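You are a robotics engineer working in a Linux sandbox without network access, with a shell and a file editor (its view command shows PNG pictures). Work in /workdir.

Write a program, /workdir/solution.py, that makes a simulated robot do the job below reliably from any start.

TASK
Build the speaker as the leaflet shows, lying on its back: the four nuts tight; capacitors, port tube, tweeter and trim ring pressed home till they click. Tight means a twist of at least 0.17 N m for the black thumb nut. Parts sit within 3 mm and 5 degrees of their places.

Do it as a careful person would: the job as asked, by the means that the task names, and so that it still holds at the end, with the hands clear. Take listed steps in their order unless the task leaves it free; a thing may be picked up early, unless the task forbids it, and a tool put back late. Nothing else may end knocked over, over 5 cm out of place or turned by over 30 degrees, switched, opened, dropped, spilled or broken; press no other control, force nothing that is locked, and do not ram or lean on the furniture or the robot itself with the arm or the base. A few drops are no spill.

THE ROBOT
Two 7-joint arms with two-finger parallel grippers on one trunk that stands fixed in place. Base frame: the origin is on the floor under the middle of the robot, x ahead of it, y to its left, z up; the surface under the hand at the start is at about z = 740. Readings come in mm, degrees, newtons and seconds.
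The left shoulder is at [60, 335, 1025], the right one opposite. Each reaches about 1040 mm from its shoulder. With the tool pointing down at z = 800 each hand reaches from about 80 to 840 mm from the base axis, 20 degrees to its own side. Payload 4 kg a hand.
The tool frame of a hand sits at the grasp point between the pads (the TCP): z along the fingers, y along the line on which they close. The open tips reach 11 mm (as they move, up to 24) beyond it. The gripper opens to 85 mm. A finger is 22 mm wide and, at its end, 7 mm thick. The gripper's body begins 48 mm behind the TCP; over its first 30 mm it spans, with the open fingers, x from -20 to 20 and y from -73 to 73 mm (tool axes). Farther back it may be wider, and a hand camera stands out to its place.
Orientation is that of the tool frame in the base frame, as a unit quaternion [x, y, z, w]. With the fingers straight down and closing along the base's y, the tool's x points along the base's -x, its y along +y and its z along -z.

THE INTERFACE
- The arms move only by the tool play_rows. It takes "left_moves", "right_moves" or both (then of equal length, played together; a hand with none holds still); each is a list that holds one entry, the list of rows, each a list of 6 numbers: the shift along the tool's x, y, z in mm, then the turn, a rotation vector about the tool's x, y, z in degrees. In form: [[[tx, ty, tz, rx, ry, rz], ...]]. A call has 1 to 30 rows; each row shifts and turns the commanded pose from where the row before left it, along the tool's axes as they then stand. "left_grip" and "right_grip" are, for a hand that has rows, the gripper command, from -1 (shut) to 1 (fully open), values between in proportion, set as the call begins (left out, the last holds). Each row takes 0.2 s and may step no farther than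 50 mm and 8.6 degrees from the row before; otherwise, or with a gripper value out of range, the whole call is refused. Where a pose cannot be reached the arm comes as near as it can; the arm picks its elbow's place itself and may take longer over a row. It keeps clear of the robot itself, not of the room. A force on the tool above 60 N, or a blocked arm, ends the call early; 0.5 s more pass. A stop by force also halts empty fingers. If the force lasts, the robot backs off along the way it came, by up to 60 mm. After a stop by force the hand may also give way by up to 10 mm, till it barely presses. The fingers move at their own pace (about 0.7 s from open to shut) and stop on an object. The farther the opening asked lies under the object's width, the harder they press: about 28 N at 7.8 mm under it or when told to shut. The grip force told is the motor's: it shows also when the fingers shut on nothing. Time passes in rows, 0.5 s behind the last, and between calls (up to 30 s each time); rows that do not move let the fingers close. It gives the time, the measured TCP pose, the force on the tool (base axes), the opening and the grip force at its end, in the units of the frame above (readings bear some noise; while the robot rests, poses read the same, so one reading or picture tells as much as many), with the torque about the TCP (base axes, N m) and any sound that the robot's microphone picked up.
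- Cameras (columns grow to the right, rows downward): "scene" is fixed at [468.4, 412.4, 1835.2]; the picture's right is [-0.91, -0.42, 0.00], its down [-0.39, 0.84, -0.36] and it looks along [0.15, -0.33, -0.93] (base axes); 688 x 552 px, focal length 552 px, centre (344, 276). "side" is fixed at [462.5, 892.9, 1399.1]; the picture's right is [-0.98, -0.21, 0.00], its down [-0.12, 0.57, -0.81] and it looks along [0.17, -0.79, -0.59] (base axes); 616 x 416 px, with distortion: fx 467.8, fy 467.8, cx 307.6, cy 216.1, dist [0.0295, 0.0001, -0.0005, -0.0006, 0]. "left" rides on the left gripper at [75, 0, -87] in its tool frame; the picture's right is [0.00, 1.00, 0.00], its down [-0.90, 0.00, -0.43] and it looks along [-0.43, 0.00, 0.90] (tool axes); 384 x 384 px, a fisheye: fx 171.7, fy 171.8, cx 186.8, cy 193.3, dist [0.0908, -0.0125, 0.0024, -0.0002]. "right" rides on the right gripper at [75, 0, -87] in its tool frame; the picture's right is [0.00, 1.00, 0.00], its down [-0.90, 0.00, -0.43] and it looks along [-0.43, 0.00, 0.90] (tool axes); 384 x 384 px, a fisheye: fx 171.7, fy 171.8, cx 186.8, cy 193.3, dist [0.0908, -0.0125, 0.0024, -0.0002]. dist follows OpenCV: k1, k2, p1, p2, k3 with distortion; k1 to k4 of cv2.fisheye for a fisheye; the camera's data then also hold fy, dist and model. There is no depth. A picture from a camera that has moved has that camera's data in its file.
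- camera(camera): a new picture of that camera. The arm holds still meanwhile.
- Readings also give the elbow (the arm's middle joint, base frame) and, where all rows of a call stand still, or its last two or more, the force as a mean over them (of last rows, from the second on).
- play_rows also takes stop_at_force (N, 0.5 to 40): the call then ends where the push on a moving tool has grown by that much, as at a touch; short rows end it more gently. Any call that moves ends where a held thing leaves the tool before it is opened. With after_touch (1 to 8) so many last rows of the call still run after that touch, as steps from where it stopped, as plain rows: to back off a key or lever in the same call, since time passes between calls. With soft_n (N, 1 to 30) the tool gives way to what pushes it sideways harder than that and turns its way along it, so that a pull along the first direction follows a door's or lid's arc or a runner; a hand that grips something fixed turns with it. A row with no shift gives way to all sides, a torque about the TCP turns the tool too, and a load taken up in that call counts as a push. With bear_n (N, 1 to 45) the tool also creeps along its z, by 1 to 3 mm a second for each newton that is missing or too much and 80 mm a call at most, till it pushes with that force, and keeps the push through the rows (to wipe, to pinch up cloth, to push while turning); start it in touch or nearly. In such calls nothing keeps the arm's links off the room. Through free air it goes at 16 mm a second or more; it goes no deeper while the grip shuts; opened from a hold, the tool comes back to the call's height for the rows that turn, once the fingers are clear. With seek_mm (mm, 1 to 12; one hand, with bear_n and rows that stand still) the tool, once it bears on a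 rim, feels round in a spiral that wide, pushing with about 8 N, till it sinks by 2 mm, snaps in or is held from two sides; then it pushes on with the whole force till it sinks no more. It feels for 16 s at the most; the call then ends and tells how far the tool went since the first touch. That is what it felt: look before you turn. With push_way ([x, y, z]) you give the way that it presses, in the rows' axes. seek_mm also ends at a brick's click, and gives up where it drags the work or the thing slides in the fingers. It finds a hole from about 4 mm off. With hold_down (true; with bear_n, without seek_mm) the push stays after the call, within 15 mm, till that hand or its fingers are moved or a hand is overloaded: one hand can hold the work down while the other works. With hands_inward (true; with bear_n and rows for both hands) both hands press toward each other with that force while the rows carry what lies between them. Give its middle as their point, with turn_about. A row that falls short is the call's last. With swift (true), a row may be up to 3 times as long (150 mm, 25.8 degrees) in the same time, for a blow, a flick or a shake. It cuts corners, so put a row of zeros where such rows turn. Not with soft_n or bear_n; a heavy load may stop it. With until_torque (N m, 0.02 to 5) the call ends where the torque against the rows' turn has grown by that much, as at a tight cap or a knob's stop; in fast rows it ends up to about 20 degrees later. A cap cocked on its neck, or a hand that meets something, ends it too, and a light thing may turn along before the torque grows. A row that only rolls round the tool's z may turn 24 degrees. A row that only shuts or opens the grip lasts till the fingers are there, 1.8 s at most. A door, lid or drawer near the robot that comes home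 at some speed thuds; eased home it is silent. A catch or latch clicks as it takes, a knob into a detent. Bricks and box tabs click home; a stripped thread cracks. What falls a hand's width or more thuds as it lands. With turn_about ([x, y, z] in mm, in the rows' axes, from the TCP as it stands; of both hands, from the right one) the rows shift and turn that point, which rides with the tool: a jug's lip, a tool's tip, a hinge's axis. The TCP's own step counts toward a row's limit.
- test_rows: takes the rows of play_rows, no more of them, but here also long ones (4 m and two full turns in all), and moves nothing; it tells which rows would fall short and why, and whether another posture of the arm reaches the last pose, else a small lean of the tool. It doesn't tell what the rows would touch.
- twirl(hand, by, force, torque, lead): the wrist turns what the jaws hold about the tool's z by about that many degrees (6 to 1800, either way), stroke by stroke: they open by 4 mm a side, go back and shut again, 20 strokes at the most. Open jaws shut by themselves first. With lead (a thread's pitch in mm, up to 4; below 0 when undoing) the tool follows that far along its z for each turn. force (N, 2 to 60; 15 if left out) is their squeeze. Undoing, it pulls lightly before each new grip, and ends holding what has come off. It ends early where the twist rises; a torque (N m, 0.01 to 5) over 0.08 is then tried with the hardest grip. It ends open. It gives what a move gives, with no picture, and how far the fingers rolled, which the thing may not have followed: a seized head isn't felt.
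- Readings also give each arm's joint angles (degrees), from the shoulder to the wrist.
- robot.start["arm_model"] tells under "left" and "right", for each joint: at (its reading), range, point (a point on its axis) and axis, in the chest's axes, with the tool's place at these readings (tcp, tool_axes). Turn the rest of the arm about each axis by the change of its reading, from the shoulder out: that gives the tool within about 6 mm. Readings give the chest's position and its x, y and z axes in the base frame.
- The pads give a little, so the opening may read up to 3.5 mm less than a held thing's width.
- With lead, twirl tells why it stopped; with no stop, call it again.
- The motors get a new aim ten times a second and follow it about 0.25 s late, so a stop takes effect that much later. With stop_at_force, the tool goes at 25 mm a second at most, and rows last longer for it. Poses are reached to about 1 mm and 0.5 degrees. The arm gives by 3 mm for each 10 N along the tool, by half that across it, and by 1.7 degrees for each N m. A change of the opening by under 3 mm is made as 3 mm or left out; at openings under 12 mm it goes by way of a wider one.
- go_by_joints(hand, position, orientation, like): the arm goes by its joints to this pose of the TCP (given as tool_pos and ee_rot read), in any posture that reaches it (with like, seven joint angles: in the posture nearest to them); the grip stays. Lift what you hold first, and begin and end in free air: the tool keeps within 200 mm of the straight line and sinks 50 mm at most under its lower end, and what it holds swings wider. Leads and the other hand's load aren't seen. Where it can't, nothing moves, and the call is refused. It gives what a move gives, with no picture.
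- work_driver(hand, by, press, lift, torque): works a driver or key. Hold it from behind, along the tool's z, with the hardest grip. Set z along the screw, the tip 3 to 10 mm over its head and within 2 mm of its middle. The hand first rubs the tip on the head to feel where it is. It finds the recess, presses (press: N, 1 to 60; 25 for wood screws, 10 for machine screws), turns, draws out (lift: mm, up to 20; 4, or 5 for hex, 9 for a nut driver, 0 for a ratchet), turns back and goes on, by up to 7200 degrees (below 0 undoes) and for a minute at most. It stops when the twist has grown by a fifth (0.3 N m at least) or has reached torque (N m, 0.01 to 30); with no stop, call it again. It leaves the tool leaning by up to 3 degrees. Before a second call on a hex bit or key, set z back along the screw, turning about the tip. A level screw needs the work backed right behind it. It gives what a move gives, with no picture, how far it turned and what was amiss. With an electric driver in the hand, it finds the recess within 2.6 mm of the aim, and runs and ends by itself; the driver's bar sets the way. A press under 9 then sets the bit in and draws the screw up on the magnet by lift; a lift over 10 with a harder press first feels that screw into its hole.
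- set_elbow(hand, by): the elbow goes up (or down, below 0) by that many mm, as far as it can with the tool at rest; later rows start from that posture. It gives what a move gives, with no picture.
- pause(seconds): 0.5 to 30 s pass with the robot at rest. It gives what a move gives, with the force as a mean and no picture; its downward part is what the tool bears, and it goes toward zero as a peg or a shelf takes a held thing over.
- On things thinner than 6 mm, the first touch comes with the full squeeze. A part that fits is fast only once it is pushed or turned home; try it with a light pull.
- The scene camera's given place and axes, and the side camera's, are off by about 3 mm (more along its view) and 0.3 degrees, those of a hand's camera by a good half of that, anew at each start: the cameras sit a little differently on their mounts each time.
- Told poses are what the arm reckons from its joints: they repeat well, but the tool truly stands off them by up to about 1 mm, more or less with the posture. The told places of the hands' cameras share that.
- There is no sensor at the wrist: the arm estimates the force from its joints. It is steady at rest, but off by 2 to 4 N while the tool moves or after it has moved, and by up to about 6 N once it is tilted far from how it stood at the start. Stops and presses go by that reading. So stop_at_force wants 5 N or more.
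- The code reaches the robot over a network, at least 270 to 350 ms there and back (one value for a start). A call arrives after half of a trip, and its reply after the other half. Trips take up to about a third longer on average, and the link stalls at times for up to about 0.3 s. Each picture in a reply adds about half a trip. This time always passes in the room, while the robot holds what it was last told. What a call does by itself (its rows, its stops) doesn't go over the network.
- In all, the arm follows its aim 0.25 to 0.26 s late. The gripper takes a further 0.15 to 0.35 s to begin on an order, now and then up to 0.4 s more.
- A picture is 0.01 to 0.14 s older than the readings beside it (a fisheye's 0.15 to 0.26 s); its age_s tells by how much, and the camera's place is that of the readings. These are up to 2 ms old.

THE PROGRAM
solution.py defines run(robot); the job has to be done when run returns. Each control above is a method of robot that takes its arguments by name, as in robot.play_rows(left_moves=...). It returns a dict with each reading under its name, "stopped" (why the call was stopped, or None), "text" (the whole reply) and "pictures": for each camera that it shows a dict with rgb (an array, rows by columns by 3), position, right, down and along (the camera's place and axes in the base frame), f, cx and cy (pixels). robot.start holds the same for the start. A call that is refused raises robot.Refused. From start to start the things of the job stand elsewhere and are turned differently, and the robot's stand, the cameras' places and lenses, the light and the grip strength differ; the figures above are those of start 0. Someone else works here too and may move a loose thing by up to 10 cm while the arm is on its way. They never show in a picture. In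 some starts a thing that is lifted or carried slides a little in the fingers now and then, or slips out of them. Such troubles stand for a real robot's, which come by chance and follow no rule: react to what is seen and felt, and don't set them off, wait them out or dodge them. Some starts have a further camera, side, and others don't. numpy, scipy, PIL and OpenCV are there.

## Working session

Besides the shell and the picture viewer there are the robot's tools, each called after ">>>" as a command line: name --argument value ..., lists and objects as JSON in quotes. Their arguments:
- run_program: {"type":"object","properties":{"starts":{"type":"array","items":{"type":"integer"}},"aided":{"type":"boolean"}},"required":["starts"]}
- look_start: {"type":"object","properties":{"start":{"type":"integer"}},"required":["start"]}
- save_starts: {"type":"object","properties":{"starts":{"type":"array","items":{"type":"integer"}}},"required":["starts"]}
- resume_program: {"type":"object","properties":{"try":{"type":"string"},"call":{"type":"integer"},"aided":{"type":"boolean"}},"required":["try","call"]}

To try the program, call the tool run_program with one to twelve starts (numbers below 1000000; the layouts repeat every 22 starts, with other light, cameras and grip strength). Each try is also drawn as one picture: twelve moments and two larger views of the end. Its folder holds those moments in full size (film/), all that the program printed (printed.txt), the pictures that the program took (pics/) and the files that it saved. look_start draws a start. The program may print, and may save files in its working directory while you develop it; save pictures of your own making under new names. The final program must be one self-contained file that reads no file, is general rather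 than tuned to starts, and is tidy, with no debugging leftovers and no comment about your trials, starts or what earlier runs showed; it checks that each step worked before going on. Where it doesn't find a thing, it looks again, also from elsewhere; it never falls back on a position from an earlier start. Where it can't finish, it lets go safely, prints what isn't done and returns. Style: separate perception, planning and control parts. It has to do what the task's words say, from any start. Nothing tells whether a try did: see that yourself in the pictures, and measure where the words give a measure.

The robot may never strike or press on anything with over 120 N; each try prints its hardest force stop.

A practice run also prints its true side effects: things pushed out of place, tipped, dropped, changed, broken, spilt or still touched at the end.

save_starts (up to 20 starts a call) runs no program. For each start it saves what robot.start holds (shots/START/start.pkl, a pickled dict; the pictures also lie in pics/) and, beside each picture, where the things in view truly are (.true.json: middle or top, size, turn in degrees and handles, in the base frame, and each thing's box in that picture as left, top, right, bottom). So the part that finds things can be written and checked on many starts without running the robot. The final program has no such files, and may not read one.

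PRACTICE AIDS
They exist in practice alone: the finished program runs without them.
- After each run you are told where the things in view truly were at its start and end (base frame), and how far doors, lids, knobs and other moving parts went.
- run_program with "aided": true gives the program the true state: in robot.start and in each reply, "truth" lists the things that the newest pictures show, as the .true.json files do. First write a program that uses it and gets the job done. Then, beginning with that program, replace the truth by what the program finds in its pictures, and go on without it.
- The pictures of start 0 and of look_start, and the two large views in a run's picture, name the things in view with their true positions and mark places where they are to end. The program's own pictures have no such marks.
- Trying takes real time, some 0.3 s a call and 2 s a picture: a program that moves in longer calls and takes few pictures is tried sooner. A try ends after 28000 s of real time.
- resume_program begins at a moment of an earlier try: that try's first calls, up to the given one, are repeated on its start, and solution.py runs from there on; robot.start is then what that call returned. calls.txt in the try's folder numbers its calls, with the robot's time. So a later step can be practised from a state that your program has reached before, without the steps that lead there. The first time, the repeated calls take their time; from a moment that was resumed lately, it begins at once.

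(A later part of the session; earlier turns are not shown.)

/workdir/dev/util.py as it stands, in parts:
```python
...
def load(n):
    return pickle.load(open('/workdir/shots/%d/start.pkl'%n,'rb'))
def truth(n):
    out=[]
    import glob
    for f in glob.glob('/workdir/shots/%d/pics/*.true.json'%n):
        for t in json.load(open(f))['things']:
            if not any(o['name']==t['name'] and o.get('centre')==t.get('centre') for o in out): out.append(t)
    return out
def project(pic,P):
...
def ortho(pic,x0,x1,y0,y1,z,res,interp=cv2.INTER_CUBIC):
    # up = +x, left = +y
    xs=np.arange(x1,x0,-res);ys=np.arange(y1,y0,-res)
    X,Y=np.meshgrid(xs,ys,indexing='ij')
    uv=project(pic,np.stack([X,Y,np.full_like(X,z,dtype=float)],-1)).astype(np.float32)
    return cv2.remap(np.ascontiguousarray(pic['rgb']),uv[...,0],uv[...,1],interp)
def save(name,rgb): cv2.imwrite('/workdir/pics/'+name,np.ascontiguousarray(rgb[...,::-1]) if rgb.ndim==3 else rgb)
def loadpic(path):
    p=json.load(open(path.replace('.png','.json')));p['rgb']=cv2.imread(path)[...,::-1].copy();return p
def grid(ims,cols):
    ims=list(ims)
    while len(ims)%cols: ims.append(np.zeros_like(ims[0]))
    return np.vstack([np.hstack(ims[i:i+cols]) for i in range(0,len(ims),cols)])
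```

View /workdir/pics/a.png

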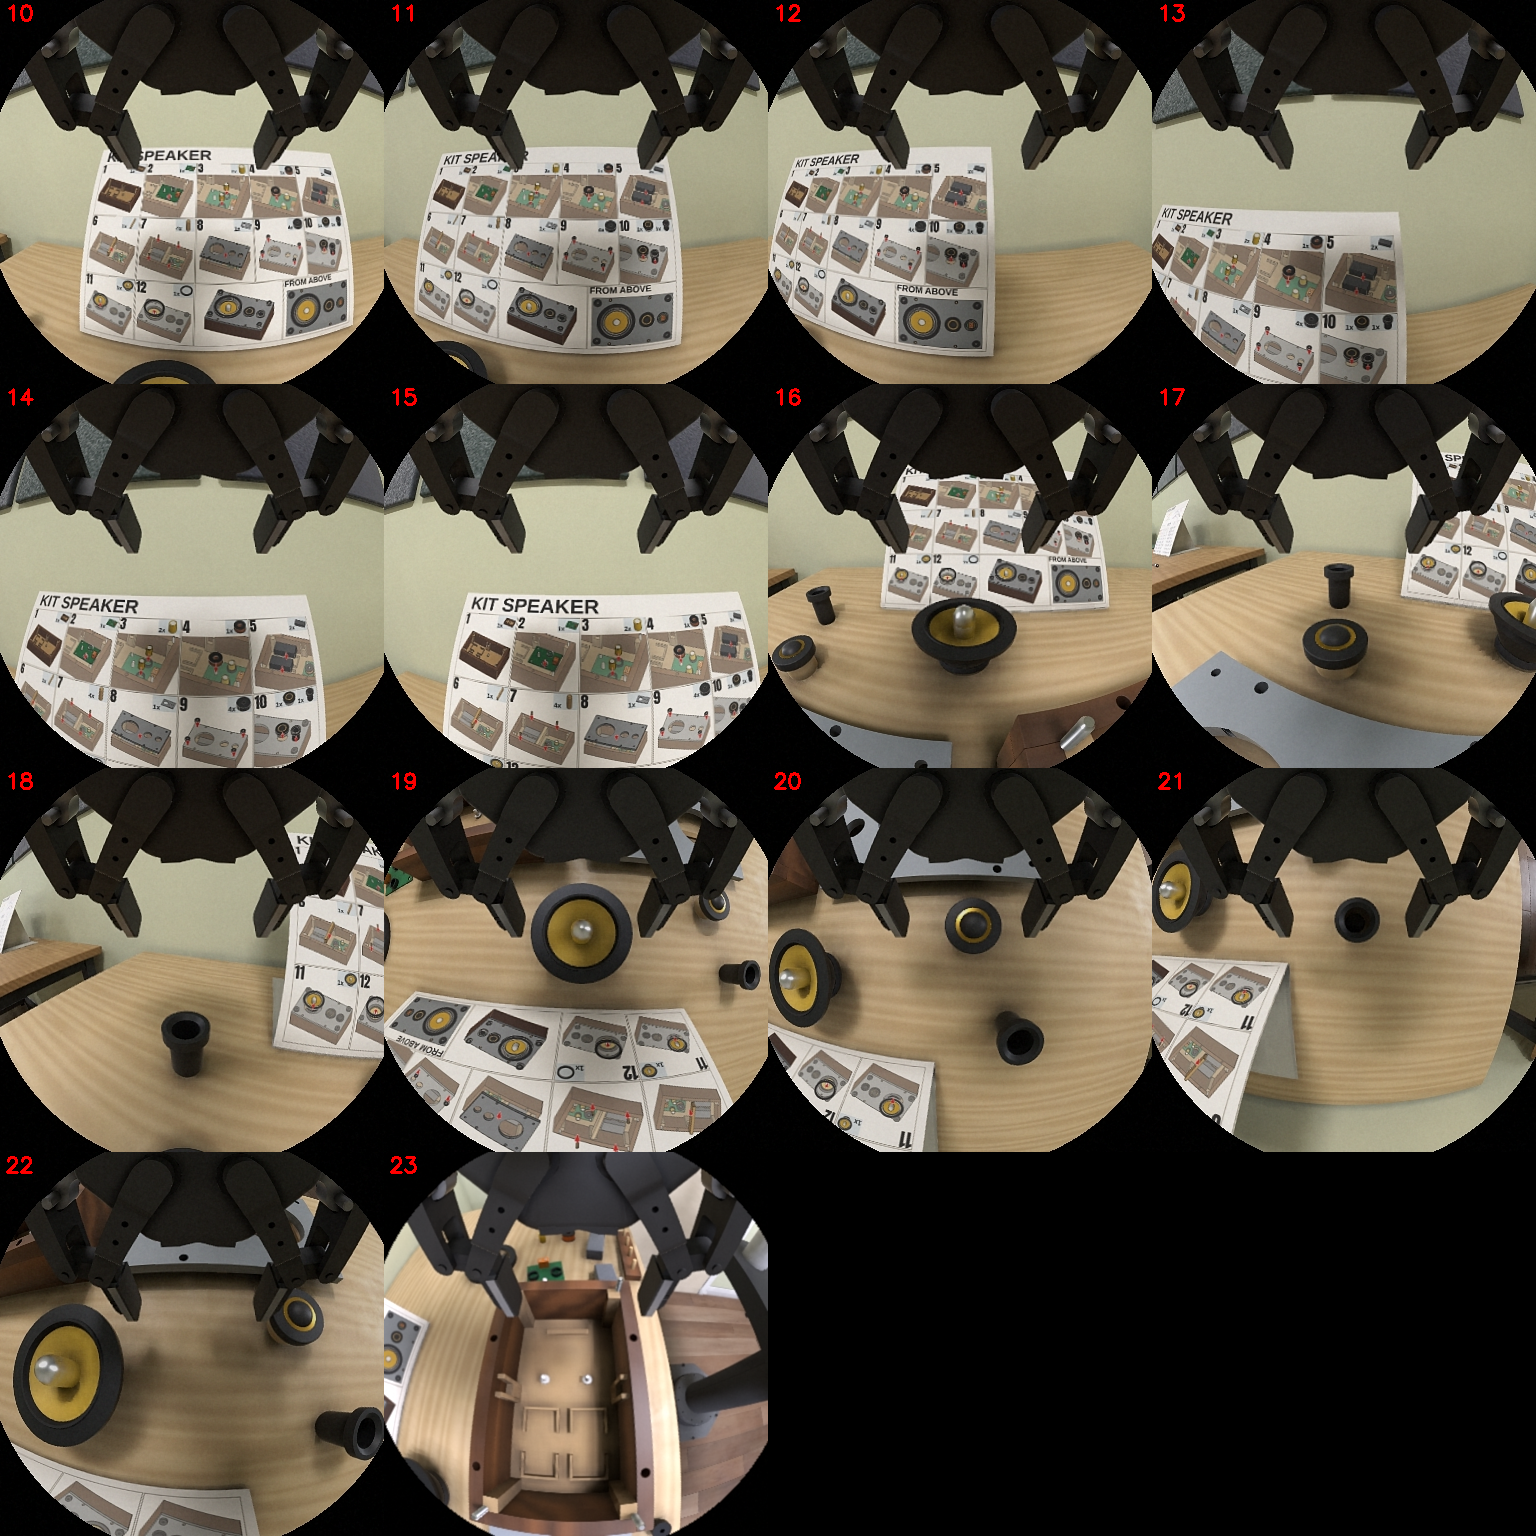

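```bash
cd /workdir/dev; cat >> util.py <<'E'
def vcam(pic,P,half,size=500,up=(0,0,1)):
    c=np.asarray(pic['position'],float);a=np.asarray(P,float)-c;d=np.linalg.norm(a);a/=d
    r=np.cross(a,up);r/=np.linalg.norm(r);dn=np.cross(a,r)
    f=size/2/half*d
    u,v=np.meshgrid(np.arange(size)-size/2,np.arange(size)-size/2)
    W=c+a*f+u[...,None]*r+v[...,None]*dn
    uv=project(pic,W).astype(np.float32)
    return dict(position=c,right=r,down=dn,along=a,f=f,cx=size/2,cy=size/2,rgb=cv2.remap(np.ascontiguousarray(pic['rgb']),uv[...,0],uv[...,1],cv2.INTER_CUBIC))
def gam(im,g=.6): return (255*(im/255.)**g).astype(np.uint8)
E
python3 -c "
from util import *
print([t for t in truth(7) if t['name'] in ('trim ring','tweeter')])
for n in range(40):
  for t in truth(n):
    if t['name'] not in {'speaker cabinet','crossover board','copper coil','damping pad','cross brace','dowel','speaker baffle','woofer','yellow capacitor','black thumb nut'}: print(n,t)
L=pickle.load(open('../runs/005_start0/log.pkl','rb'))
V=lambda i,P,h,up=(0,0,1): gam(vcam(L[i][2],P,h,400,up)['rgb'])
ims=[V(16,(830,198,775),65),V(22,(830,198,775),65),V(17,(780,380,750),40),V(18,(890,420,765),45),V(22,(890,420,765),45),V(40,(826,-235,745),70),V(35,(826,-235,745),70,(1,0,0)),V(28,(686,-166,745),65,(1,0,0)),V(32,(686,-166,745),55),V(36,(522,-244,755),70),V(39,(650,-307,748),30),V(32,(709,-297,752),25)]
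save('a.png',grid(ims,4))
save('b.png',cv2.resize(L[15][2]['rgb'][::-1,::-1][200:,70:],None,fx=4,fy=4,interpolation=cv2.INTER_CUBIC))
"
```

```text
[{'name': 'trim ring', 'centre': [856.0, -198.0, 746.0], 'size': [118.0, 118.0, 12.0], 'yaw': -89.0, 'tilt': 0, 'foot_top_z': [740.0, 752.0], 'box': [287, 116, 326, 147]}, {'name': 'tweeter', 'centre': [788.0, 473.0, 759.0], 'size': [52.0, 52.0, 39.0], 'yaw': -96.0, 'tilt': 0, 'foot_top_z': [740.0, 779.0], 'box': [167, 308, 191, 332]}]
7 {'name': 'trim ring', 'centre': [856.0, -198.0, 746.0], 'size': [118.0, 118.0, 12.0], 'yaw': -89.0, 'tilt': 0, 'foot_top_z': [740.0, 752.0], 'box': [287, 116, 326, 147]}
7 {'name': 'tweeter', 'centre': [788.0, 473.0, 759.0], 'size': [52.0, 52.0, 39.0], 'yaw': -96.0, 'tilt': 0, 'foot_top_z': [740.0, 779.0], 'box': [167, 308, 191, 332]}
32 {'name': 'trim ring', 'centre': [859.0, -184.0, 746.0], 'size': [118.0, 118.0, 12.0], 'yaw': -81.0, 'tilt': 0, 'foot_top_z': [740.0, 752.0], 'box': [261, 136, 299, 162]}
32 {'name': 'tweeter', 'centre': [788.0, 386.0, 759.0], 'size': [52.0, 52.0, 39.0], 'yaw': -101.0, 'tilt': 0, 'foot_top_z': [740.0, 779.0], 'box': [185, 282, 211, 308]}
38 {'name': 'trim ring', 'centre': [827.0, -118.0, 746.0], 'size': [118.0, 118.0, 12.0], 'yaw': -98.0, 'tilt': 0, 'foot_top_z': [740.0, 752.0], 'box': [267, 149, 307, 179]}
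38 {'name': 'tweeter', 'centre': [807.0, 482.0, 759.0], 'size': [52.0, 52.0, 39.0], 'yaw': -80.0, 'tilt': 0, 'foot_top_z': [740.0, 779.0], 'box': [147, 316, 174, 342]}
```

View /workdir/pics/a.png

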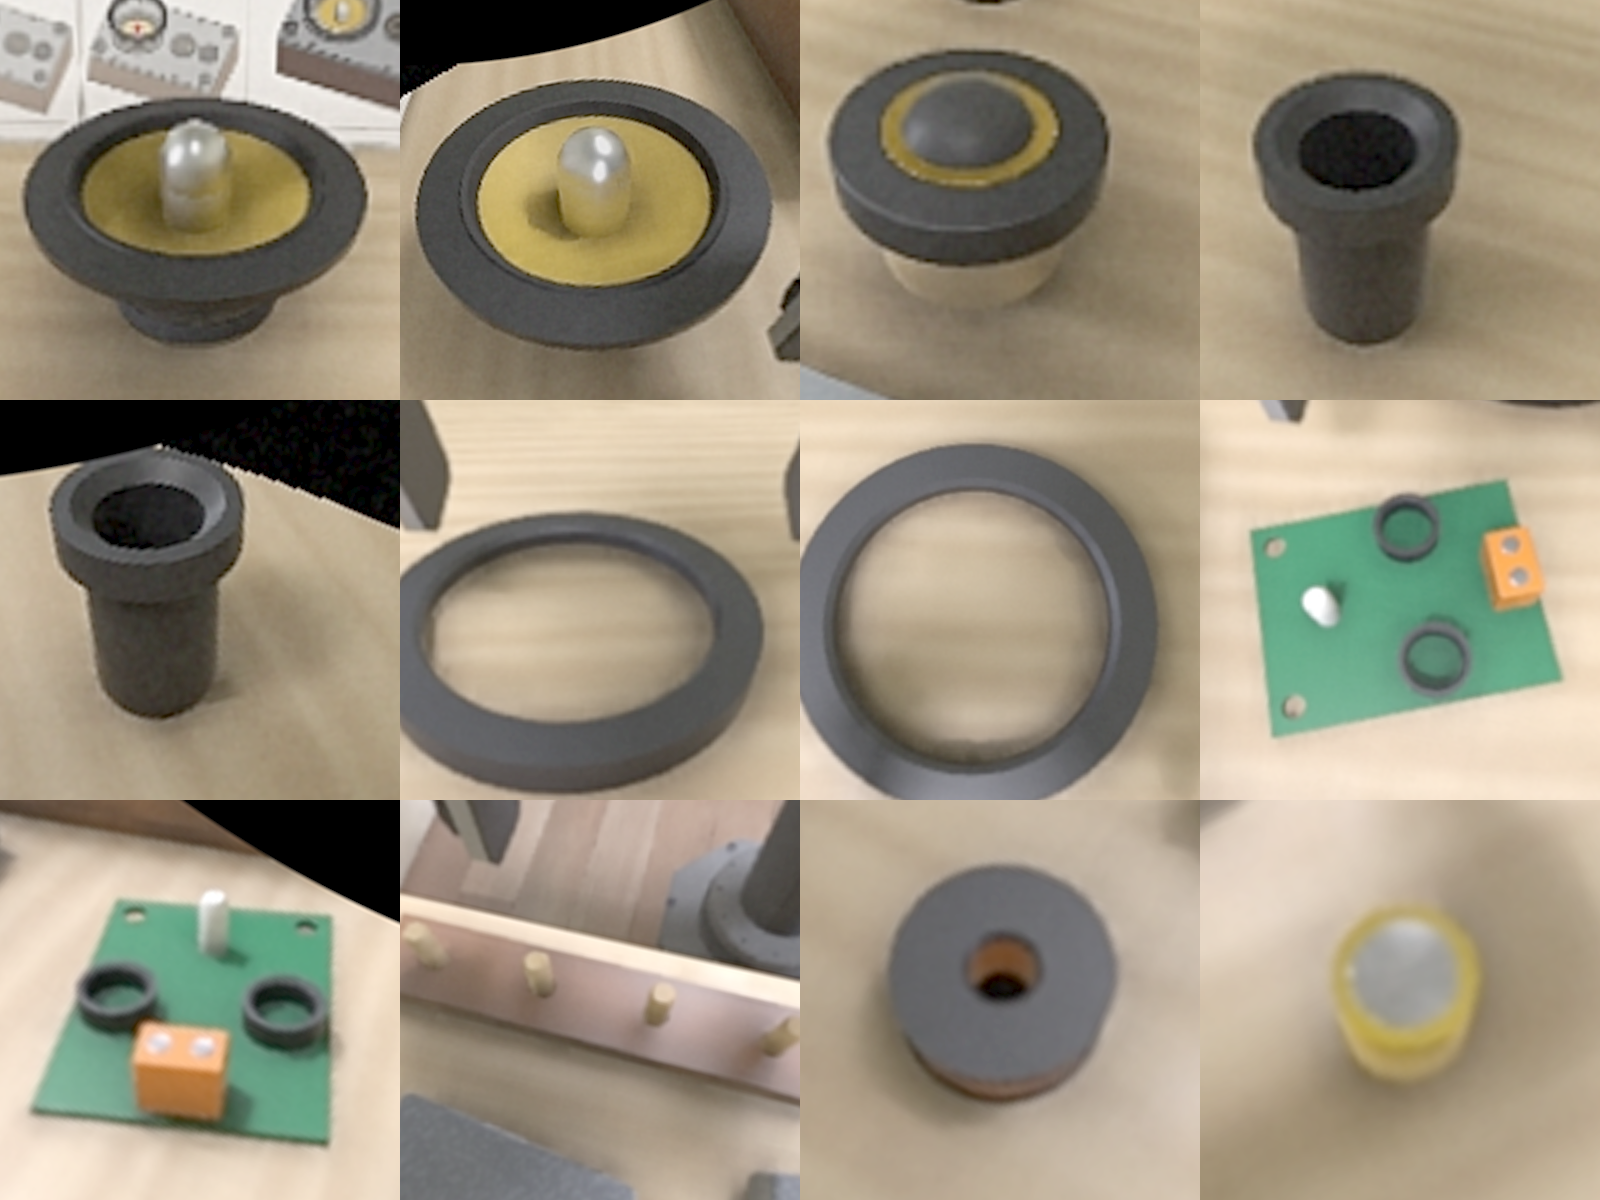

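View /workdir/pics/b.png

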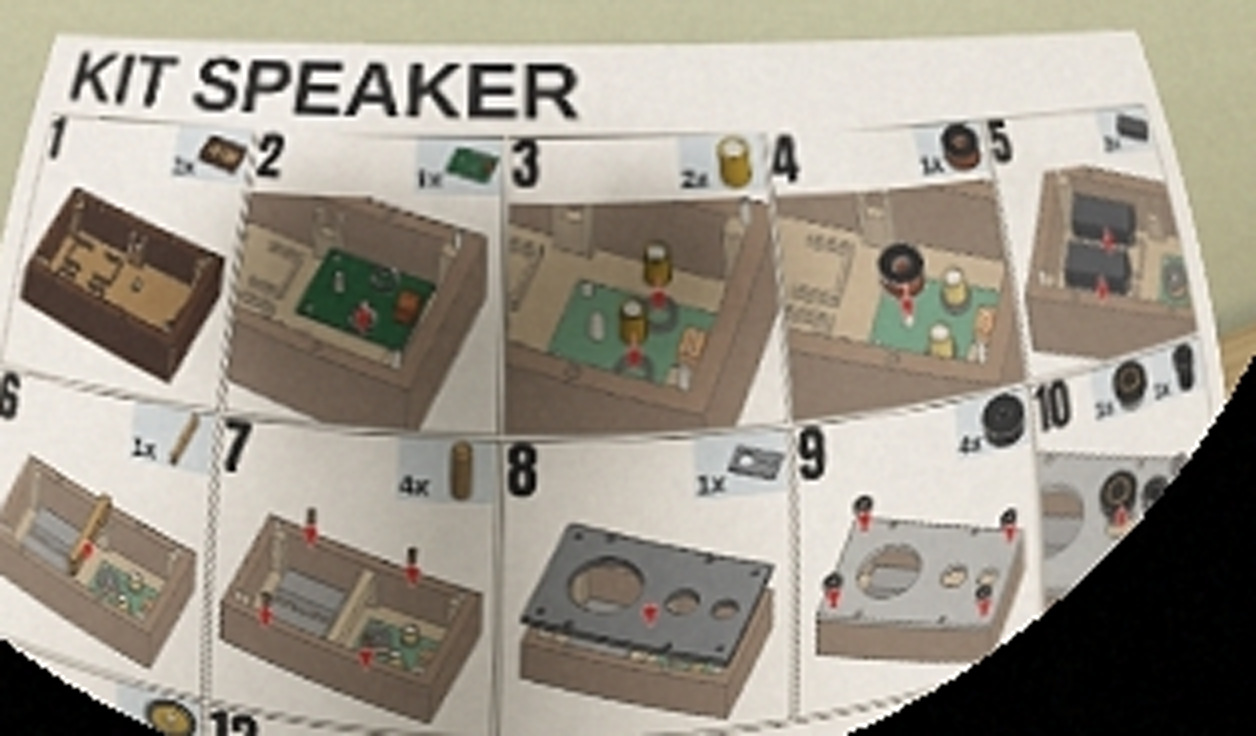

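```bash
cd /workdir/dev; cat > ba.py <<'E'
from util import *
from scipy.spatial.transform import Rotation as Rot
from scipy.optimize import least_squares
def circ(x,y,z,r,n=None):
    n=n or int(max(12,min(60,r*3)));a=np.arange(n)*2*np.pi/n
    return np.stack([x+r*np.cos(a),y+r*np.sin(a),z+0*a,-np.sin(a),np.cos(a),0*a],1)
def line(a,b,n=10):
    a=np.array(a,float);b=np.array(b,float);t=(np.arange(n)+.5)/n
    return np.hstack([a+t[:,None]*(b-a),np.tile((b-a)/np.linalg.norm(b-a),(n,1))])
def rect(x,y,z,hx,hy,n=14):
    c=[(x-hx,y-hy,z),(x+hx,y-hy,z),(x+hx,y+hy,z),(x-hx,y+hy,z)]
    return np.vstack([line(c[i],c[(i+1)%4],n) for i in range(4)])
def place(E,x,y,z,yaw):
    R=Rot.from_euler('z',yaw,degrees=True).as_matrix()
    return np.hstack([E[:,:3]@R.T+[x,y,z],E[:,3:]@R.T])
def corr(pic,m,off=(0,0,0)):
    A=np.array([pic['right'],pic['down'],pic['along']]).T
    q=dict(pic);q['position']=np.array(pic['position'])+A@m[:3]+off
    B=A@Rot.from_rotvec(np.radians(m[3:6])).as_matrix();q['right'],q['down'],q['along']=B.T
    return q
def search(pic,E,rng):
    uv=project(pic,E[:,:3]);t=project(pic,E[:,:3]+.1*E[:,3:])-uv;t/=np.linalg.norm(t,axis=1)[:,None]+1e-12
    n=np.stack([t[:,1],-t[:,0]],1);s=np.arange(-rng-1,rng+1.01,.25)
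    G=(uv[:,None]+s[None,:,None]*n[:,None]).astype(np.float32)
    im=pic['rgb'].astype(np.float32)
    pr=cv2.remap(im,G[...,0],G[...,1],cv2.INTER_CUBIC)
    pr=cv2.GaussianBlur(pr,(0,1),2.5) if 0 else cv2.sepFilter2D(pr,-1,cv2.getGaussianKernel(13,2.2),np.ones(1))
    g=np.linalg.norm(pr[:,2:]-pr[:,:-2],axis=2);s=s[1:-1]
    pk=(g[:,1:-1]>=g[:,2:])&(g[:,1:-1]>=g[:,:-2])
    sc=pk*g[:,1:-1]*np.exp(-.5*(s[1:-1]/rng)**2);k=sc.argmax(1)+1;i=np.arange(len(k))
    a,b,c=g[i,k-1],g[i,k],g[i,k+1];d=s[k]+.25*.5*(a-c)/(a-2*b+c-1e-9)
    ok=(sc.max(1)>4)
    if pic.get('model')=='fisheye':
        ok&=(np.hypot(uv[:,0]-187,uv[:,1]-193)<195)&(uv.min(1)>4)&(uv.max(1)<379)&((uv[:,1]<208)|((uv[:,1]<280)&(abs(uv[:,0]-187)<48))|((uv[:,1]<245)&(abs(uv[:,0]-187)>112)))
    return uv+d[:,None]*n,n,ok
def fit(model,P,free,views,cam,rngs=(5,3,2,1.5,1.5),prior={},quiet=False):
    # model(P,i)->edges ; cam(P,i)->pic
    P=dict(P)
    for rng in rngs:
        obs=[search(cam(P,i),model(P,i),rng) for i in views]
        def res(x):
            Q=dict(P);Q.update(zip(free,x))
            r=[(((project(cam(Q,i),model(Q,i)[:,:3])-u)*n).sum(1))[ok] for i,(u,n,ok) in zip(views,obs)]
            return np.concatenate(r+[[ .3*(Q[k]-m)/s for k,(m,s) in prior.items()]])
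        x=np.array([P[k] for k in free],float)
        r0=res(x);J=np.stack([(res(x+.01*np.eye(len(x))[j])-r0)/.01 for j in range(len(x))],1)
        dx=np.zeros(len(x))
        for it in range(20):
            r=r0+J@dx;w=1/(1+(r/(rng*.2))**2)
            if it==0 and rng>2.5: w[:]=1
            if prior: w[-len(prior):]=1
            dx=-np.linalg.solve(J.T@(J*w[:,None])+1e-4*np.eye(len(x)),J.T@(w*r0))
        P.update(zip(free,x+dx))
    if not quiet: print('n',len(r),'med res',np.median(abs(r)).round(3),{k:round(float(P[k]),2) for k in free})
    return P
def overlay(pic,E,P,half,size=500,up=(0,0,1),g=.7):
    v=vcam(pic,P,half,size,up);im=gam(v['rgb'],g)
    for u in project(v,E[:,:3]):
        if abs(u).max()<5000: cv2.circle(im,(int(u[0]*16),int(u[1]*16)),16,(255,0,0),-1,cv2.LINE_AA,4)
    return im
LOG=pickle.load(open('/workdir/runs/005_start0/log.pkl','rb'))
import glob
for f in sorted(glob.glob('/workdir/runs/004_start0/pics/*.png'))[4:-1]:
    LOG.append((f.split('_')[-1][:-4],None,loadpic(f)))
def ticks(im,x1,y1,res,cx,cy,step=10):
    im=im.copy()
    for k in range(-20,21):
        r=int(round((x1-cx-k*step)/res));c=int(round((y1-cy-k*step)/res))
        cv2.line(im,(0,r),(8,r),(255,0,0));cv2.putText(im,str(k*step),(10,r+3),0,.3,(255,0,0))
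        cv2.line(im,(c,0),(c,8),(255,0,0));cv2.putText(im,str(-k*step),(c-8,18+8*(k%2)),0,.3,(255,0,0))
    return im
E
python3 -c "
from ba import *
a=ticks(ortho(LOG[5][2],550,730,-95,185,810,.35),730,185,.35,640,45)
b=ticks(ortho(LOG[5][2],550,730,-95,185,755,.35),730,185,.35,640,45)
c=ticks(ortho(LOG[4][2],555,735,196,476,766,.35),735,476,.35,645,336)
d=ticks(ortho(LOG[31][2],596,776,-306,-26,742,.35),776,-26,.35,686,-166)
save('a.png',grid([gam(a),gam(b),c,d],2))
"
```

```text
(no output)
```

View /workdir/pics/a.png

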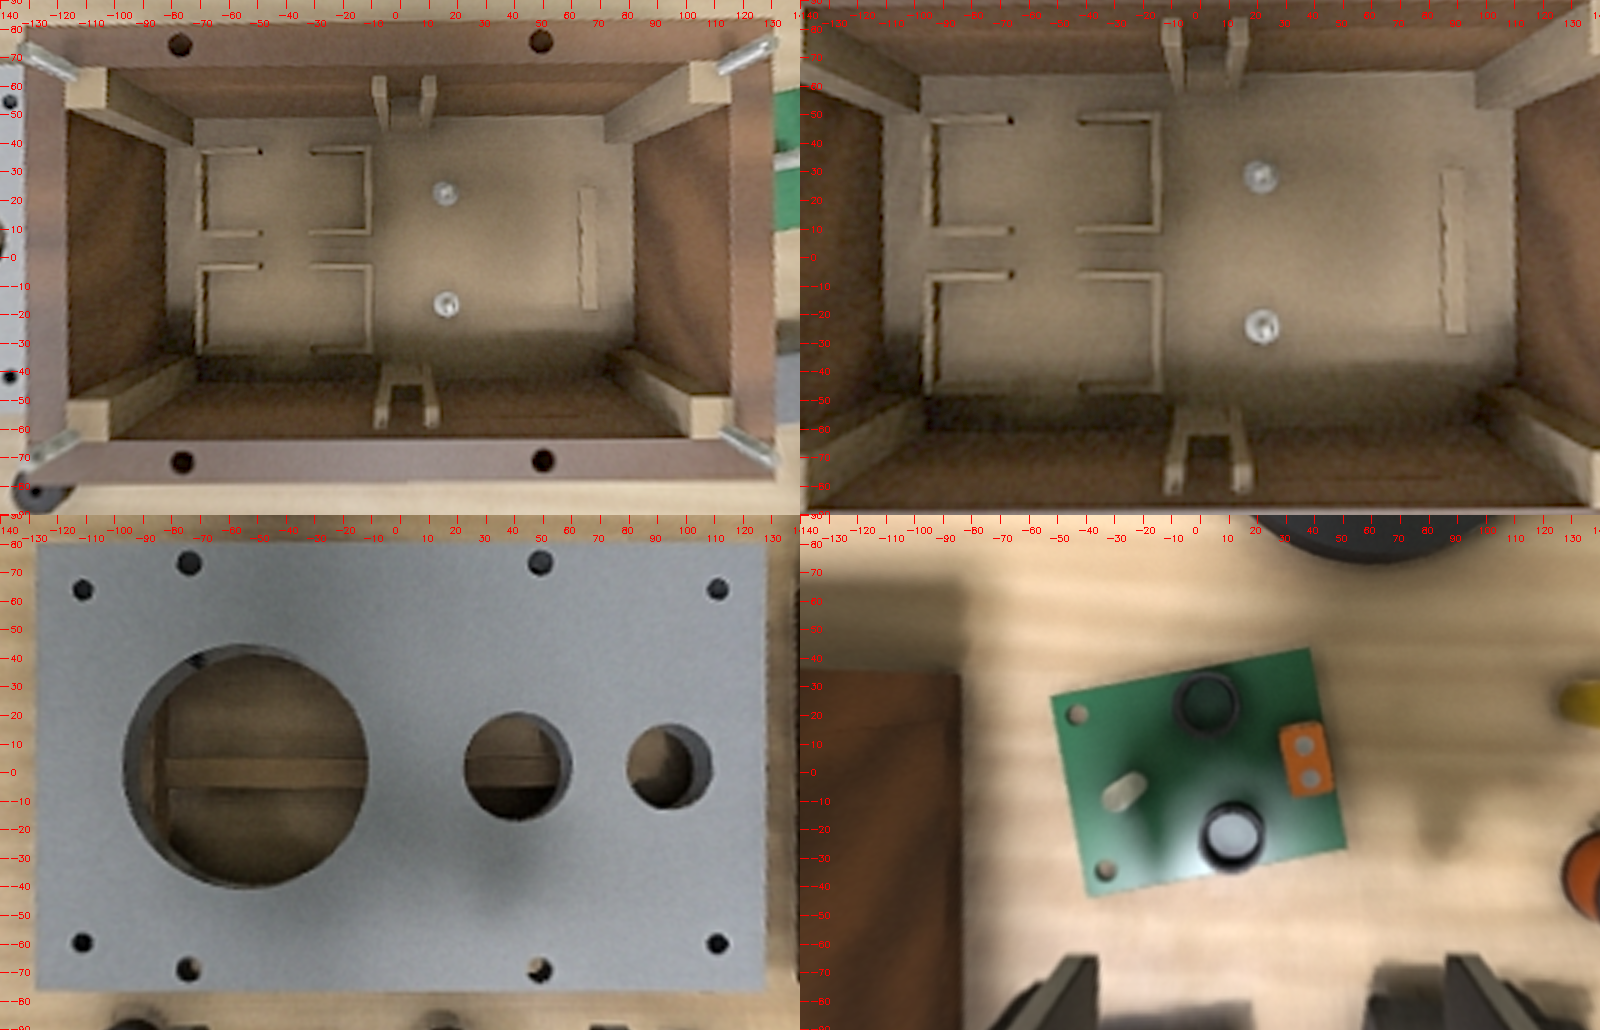

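```bash
cd /workdir/dev; cat > m1.py <<'E'
from ba import *
P=dict(cx=640,cy=45,cyaw=-90,cz=812,hx=130,hy=80,ix=115,iy=65,d1=-75,d2=50,dy=72.5,dr=4.3,bx=645,by=336,byaw=-90,bz=766,sx=113,sy=63,sr=3.7,bdr=4.5,wx=-55,wr=43.5,tx=42,tr=19.3,px=96,pr=15.3,bhx=130,bhy=80)
for s in 'lr':
    for k in range(6): P[s+str(k)]=0
def cam(P,i):
    s=LOG[i][0][0];return corr(LOG[i][2],np.array([P[s+str(k)] for k in range(6)]),[P.get('o%d_%d'%(G[i],k),0) for k in range(3)])
cv={5:0,6:0,7:0,8:0,9:0,45:0,46:0,47:0,23:1,24:1,25:1,26:1,27:1};bv={0:0,1:0,2:0,3:0,4:0,49:0}
G={**cv,**bv}
def model(P,i):
    if i in cv:
        E=np.vstack([rect(0,0,0,P['hx'],P['hy'],25)]+[circ(x,y*P['dy'],0,P['dr']) for x in (P['d1'],P['d2']) for y in(-1,1)])
        return place(E,P['cx'],P['cy'],P['cz'],P['cyaw'])
    E=np.vstack([rect(0,0,0,P['bhx'],P['bhy'],25)]+[circ(x,y*P['dy'],0,P['bdr']) for x in (P['d1'],P['d2']) for y in(-1,1)]+[circ(x*P['sx'],y*P['sy'],0,P['sr']) for x in (-1,1) for y in(-1,1)]+[circ(P[k+'x'],0,0,P[k+'r']) for k in 'wtp'])
    return place(E,P['bx'],P['by'],P['bz'],P['byaw'])
for k in range(3):P['o1_%d'%k]=0
pose=['cx','cy','cyaw','cz','bx','by','byaw','bz']+[s+str(k) for s in 'lr' for k in range(6)]+['o1_%d'%k for k in range(2)]
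P=fit(model,P,pose,list(G),cam,(6,4,3,2))
P=fit(model,P,[k for k in P if k!='o1_2'],list(G),cam,(2,1.5,1.5))
pickle.dump(P,open('P.pkl','wb'))
for i in G:
    Q=fit(model,P,['cx','cy','cz','cyaw'] if i in cv else ['bx','by','bz','byaw'],[i],cam,(2,1.5,1.5))
E
python3 m1.py
```

```text
n 3510 med res 0.165 {'cx': 639.69, 'cy': 45.05, 'cyaw': -89.67, 'cz': 814.21, 'bx': 645.06, 'by': 335.83, 'byaw': -90.04, 'bz': 765.48, 'l0': 0.79, 'l1': 2.33, 'l2': -1.93, 'l3': -0.18, 'l4': -0.13, 'l5': -0.04, 'r0': -0.84, 'r1': -1.09, 'r2': 3.78, 'r3': -0.11, 'r4': 0.05, 'r5': -0.01, 'o1_0': 0.55, 'o1_1': -0.89}
n 3509 med res 0.145 {'cx': 639.67, 'cy': 45.02, 'cyaw': -89.66, 'cz': 814.34, 'hx': 129.7, 'hy': 79.78, 'ix': 115.0, 'iy': 65.0, 'd1': -75.02, 'd2': 49.81, 'dy': 72.38, 'dr': 4.12, 'bx': 645.03, 'by': 335.74, 'byaw': -90.05, 'bz': 765.44, 'sx': 112.83, 'sy': 62.89, 'sr': 3.55, 'bdr': 4.36, 'wx': -55.02, 'wr': 43.7, 'tx': 41.86, 'tr': 19.27, 'px': 95.78, 'pr': 15.26, 'bhx': 129.82, 'bhy': 79.99, 'l0': 0.83, 'l1': 2.31, 'l2': -1.69, 'l3': -0.18, 'l4': -0.13, 'l5': -0.04, 'r0': -0.82, 'r1': -1.1, 'r2': 4.0, 'r3': -0.1, 'r4': 0.05, 'r5': -0.02, 'o1_0': 0.57, 'o1_1': -0.77}
n 146 med res 0.142 {'cx': 639.95, 'cy': 45.16, 'cz': 814.51, 'cyaw': -89.57}
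n 116 med res 0.111 {'cx': 639.34, 'cy': 45.02, 'cz': 814.35, 'cyaw': -89.81}
n 91 med res 0.109 {'cx': 639.46, 'cy': 44.83, 'cz': 814.01, 'cyaw': -89.79}
n 113 med res 0.129 {'cx': 639.65, 'cy': 44.97, 'cz': 814.45, 'cyaw': -89.61}
n 117 med res 0.111 {'cx': 639.84, 'cy': 45.1, 'cz': 814.44, 'cyaw': -89.62}
n 145 med res 0.121 {'cx': 639.77, 'cy': 44.89, 'cz': 814.54, 'cyaw': -89.67}
n 110 med res 0.105 {'cx': 639.62, 'cy': 44.92, 'cz': 814.3, 'cyaw': -89.71}
n 108 med res 0.132 {'cx': 639.57, 'cy': 45.28, 'cz': 814.05, 'cyaw': -89.69}
n 101 med res 0.123 {'cx': 639.61, 'cy': 45.01, 'cz': 814.17, 'cyaw': -89.68}
n 108 med res 0.122 {'cx': 639.9, 'cy': 45.03, 'cz': 814.56, 'cyaw': -89.63}
n 84 med res 0.18 {'cx': 639.49, 'cy': 44.98, 'cz': 814.25, 'cyaw': -89.65}
n 144 med res 0.127 {'cx': 639.64, 'cy': 45.01, 'cz': 814.33, 'cyaw': -89.63}
n 119 med res 0.132 {'cx': 639.76, 'cy': 45.04, 'cz': 814.35, 'cyaw': -89.65}
n 318 med res 0.098 {'bx': 644.88, 'by': 335.79, 'bz': 765.24, 'byaw': -90.02}
n 331 med res 0.11 {'bx': 645.11, 'by': 335.84, 'bz': 765.68, 'byaw': -90.1}
n 306 med res 0.105 {'bx': 645.1, 'by': 335.79, 'bz': 765.35, 'byaw': -89.94}
n 341 med res 0.112 {'bx': 645.26, 'by': 335.66, 'bz': 765.46, 'byaw': -90.1}
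n 362 med res 0.11 {'bx': 644.98, 'by': 335.77, 'bz': 765.52, 'byaw': -90.04}
n 347 med res 0.102 {'bx': 644.85, 'by': 335.44, 'bz': 765.27, 'byaw': -90.05}
```

```bash
cd /workdir/dev; cat > m2.py <<'E'
from ba import *
P0=pickle.load(open('P.pkl','rb'))
def cam(P,i):
    s=LOG[i][0][0];return corr(LOG[i][2],np.array([P0[s+str(k)] for k in range(6)]),np.array([.57,-.77,0])*(s=='r')+[0,0,.6])
def sil(pic,x,y,z0,z1,r,n=6):
    d=np.array([x,y])-pic['position'][:2];D=np.linalg.norm(d);a=np.arctan2(-d[1],-d[0]);b=np.arccos(min(r/D,1))
    return np.vstack([line((x+r*np.cos(a+s*b),y+r*np.sin(a+s*b),z0),(x+r*np.cos(a+s*b),y+r*np.sin(a+s*b),z1),n) for s in(-1,1)])
def front(pic,x,y,z,r,span=70,n=14,back=False):
    d=np.array([x,y])-pic['position'][:2];a=np.arctan2(-d[1],-d[0])+np.radians(np.linspace(-span,span,n))+np.pi*back
    return np.stack([x+r*np.cos(a),y+r*np.sin(a),z+0*a,-np.sin(a),np.cos(a),0*a],1)
if __name__=='__main__':
  ims=[]
  def job(name,model,P,views,show,at,half,fixed=(),rngs=(4,3,2,1.5,1.5,1.5)):
    print(name);P=fit(model,P,[k for k in P if k not in fixed],views,cam,rngs)
    for i in show: ims.append(overlay(cam(P,i),model(P,i),at,half,400))
    return P
  def board(P,i):
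    E=np.vstack([rect(0,0,P['t'],45,35)]+[circ(P['hx'],s*P['hy'],P['t'],P['hr']) for s in(-1,1)]+[circ(P['sx'],s*P['sy'],P['sz'],P['sr']) for s in(-1,1)]+[circ(P['px'],0,P['pz'],P['pr']),rect(P['tx'],0,P['tz'],P['ta'],P['tb'],5)])
    return place(E,P['x'],P['y'],740,P['yaw'])
  job('board',board,dict(x=686,y=-166,yaw=-79,t=2,hx=-38,hy=27.5,hr=3.7,sx=8,sy=23.5,sz=8,sr=10.8,px=-25,pz=21,pr=3.5,tx=36,tz=16,ta=6,tb=11),[28,31,32,39,55,56,35],[28,31,32,39],(686,-166,745),60)
  def woofer(P,i):
    c=cam(P,i);x,y=P['x'],P['y']
    E=[circ(x,y,740+P['fz'],P['fr']),front(c,x,y,740+P['yz'],P['yr'],80,back=True)]
    if i!=19: E+=[sil(c,x,y,785,797,P['pr'])]
    if i==16: E+=[front(c,x,y,740,P['br'],50)]
    return np.vstack(E)
  job('woofer',woofer,dict(x=830,y=198,fz=44,fr=52,yz=40,yr=35,pr=10,br=28),[16,19,22,20,41,42],[16,22],(830,198,775),65)
  def tw(P,i):
    c=cam(P,i);x,y=P['x'],P['y']
    E=[front(c,x,y,740+P['fz'],P['fr'],90,24,True),circ(x,y,740+P['fz'],P['yr'])]
    if i!=20: E+=[front(c,x,y,740+P['gz'],P['fr'],70)]
    if i==17: E+=[front(c,x,y,740,P['br'],50)]
    return np.vstack(E)
  job('tw',tw,dict(x=785,y=385,fz=32,gz=20,fr=26,yr=16,br=19),[17,20,49],[17,20],(785,385,760),45,rngs=(10,8,6,4,3,2,1.5,1.5))
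  def po(P,i):
    c=cam(P,i);x,y=P['x'],P['y']
    E=[front(c,x,y,740+P['fz'],P['fr'],90,24,True)]
    if i==21: E+=[front(c,x,y,740+P['fz'],P['fr'],90,24)]
    else: E+=[front(c,x,y,740,P['br'],70),sil(c,x,y,742,760,P['br'])]
    if i in(17,18,22): E+=[front(c,x,y,740+P['gz'],P['fr'],80)]
    return np.vstack(E)
  job('port',po,dict(x=889,y=424,fz=58,gz=46,fr=20,br=15),[17,18,20,21,22],[17,18,22],(889,424,770),45,rngs=(8,6,4,3,2,1.5,1.5))
  def ring(P,i):
    c=cam(P,i);x,y=P['x'],P['y']
    if i==40: return np.vstack([front(c,x,y,740+P['z'],P['r'],60,24,True),front(c,x,y,740,P['r'],60,24),front(c,x,y,740+P['iz'],P['ir'],60,24),front(c,x,y,740+P['jz'],P['ir'],60,24,True)])
    return np.vstack([circ(x,y,740+P['z'],P['r']),circ(x,y,740+P['jz'],P['ir'])])
  job('ring',ring,dict(x=828,y=-230,z=10,r=59,iz=11,jz=8,ir=45),[33,34,35,40],[35,40],(828,-230,745),80,rngs=(10,8,6,4,3,2,1.5,1.5))
  for i,at,h in((47,(640,23,760),50),(55,(640,23,760),40),(23,(700,45,790),40),(47,(700,45,790),40),(6,(640,100,755),70),(16,(703,158,820),25),(36,(522,-224,760),30)):
    ims.append(overlay(cam(0,i),np.zeros((0,6)),at,h,400))
  save('a.png',grid(ims,4))
E
python3 m2.py
```

```text
board
n 1016 med res 0.391 {'x': 686.56, 'y': -166.31, 'yaw': -79.23, 't': 2.33, 'hx': -36.37, 'hy': 27.06, 'hr': 2.84, 'sx': 7.76, 'sy': 23.11, 'sz': 9.62, 'sr': 10.01, 'px': -22.16, 'pz': 20.9, 'pr': 3.51, 'tx': 35.85, 'tz': 18.98, 'ta': 6.42, 'tb': 9.95}
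woofer
n 471 med res 0.285 {'x': 829.89, 'y': 198.38, 'fz': 48.24, 'fr': 53.02, 'yz': 44.29, 'yr': 35.85, 'pr': 10.89, 'br': 29.42}
tw
n 248 med res 0.722 {'x': 782.07, 'y': 390.04, 'fz': 31.51, 'gz': 9.62, 'fr': 21.35, 'yr': 20.22, 'br': 12.8}
port
n 251 med res 0.313 {'x': 879.39, 'y': 425.74, 'fz': 54.7, 'gz': 60.34, 'fr': 19.95, 'br': 14.22}
ring
n 372 med res 0.357 {'x': 817.85, 'y': -226.02, 'z': 12.27, 'r': 59.57, 'iz': 3.59, 'jz': 22.6, 'ir': 40.43}
```

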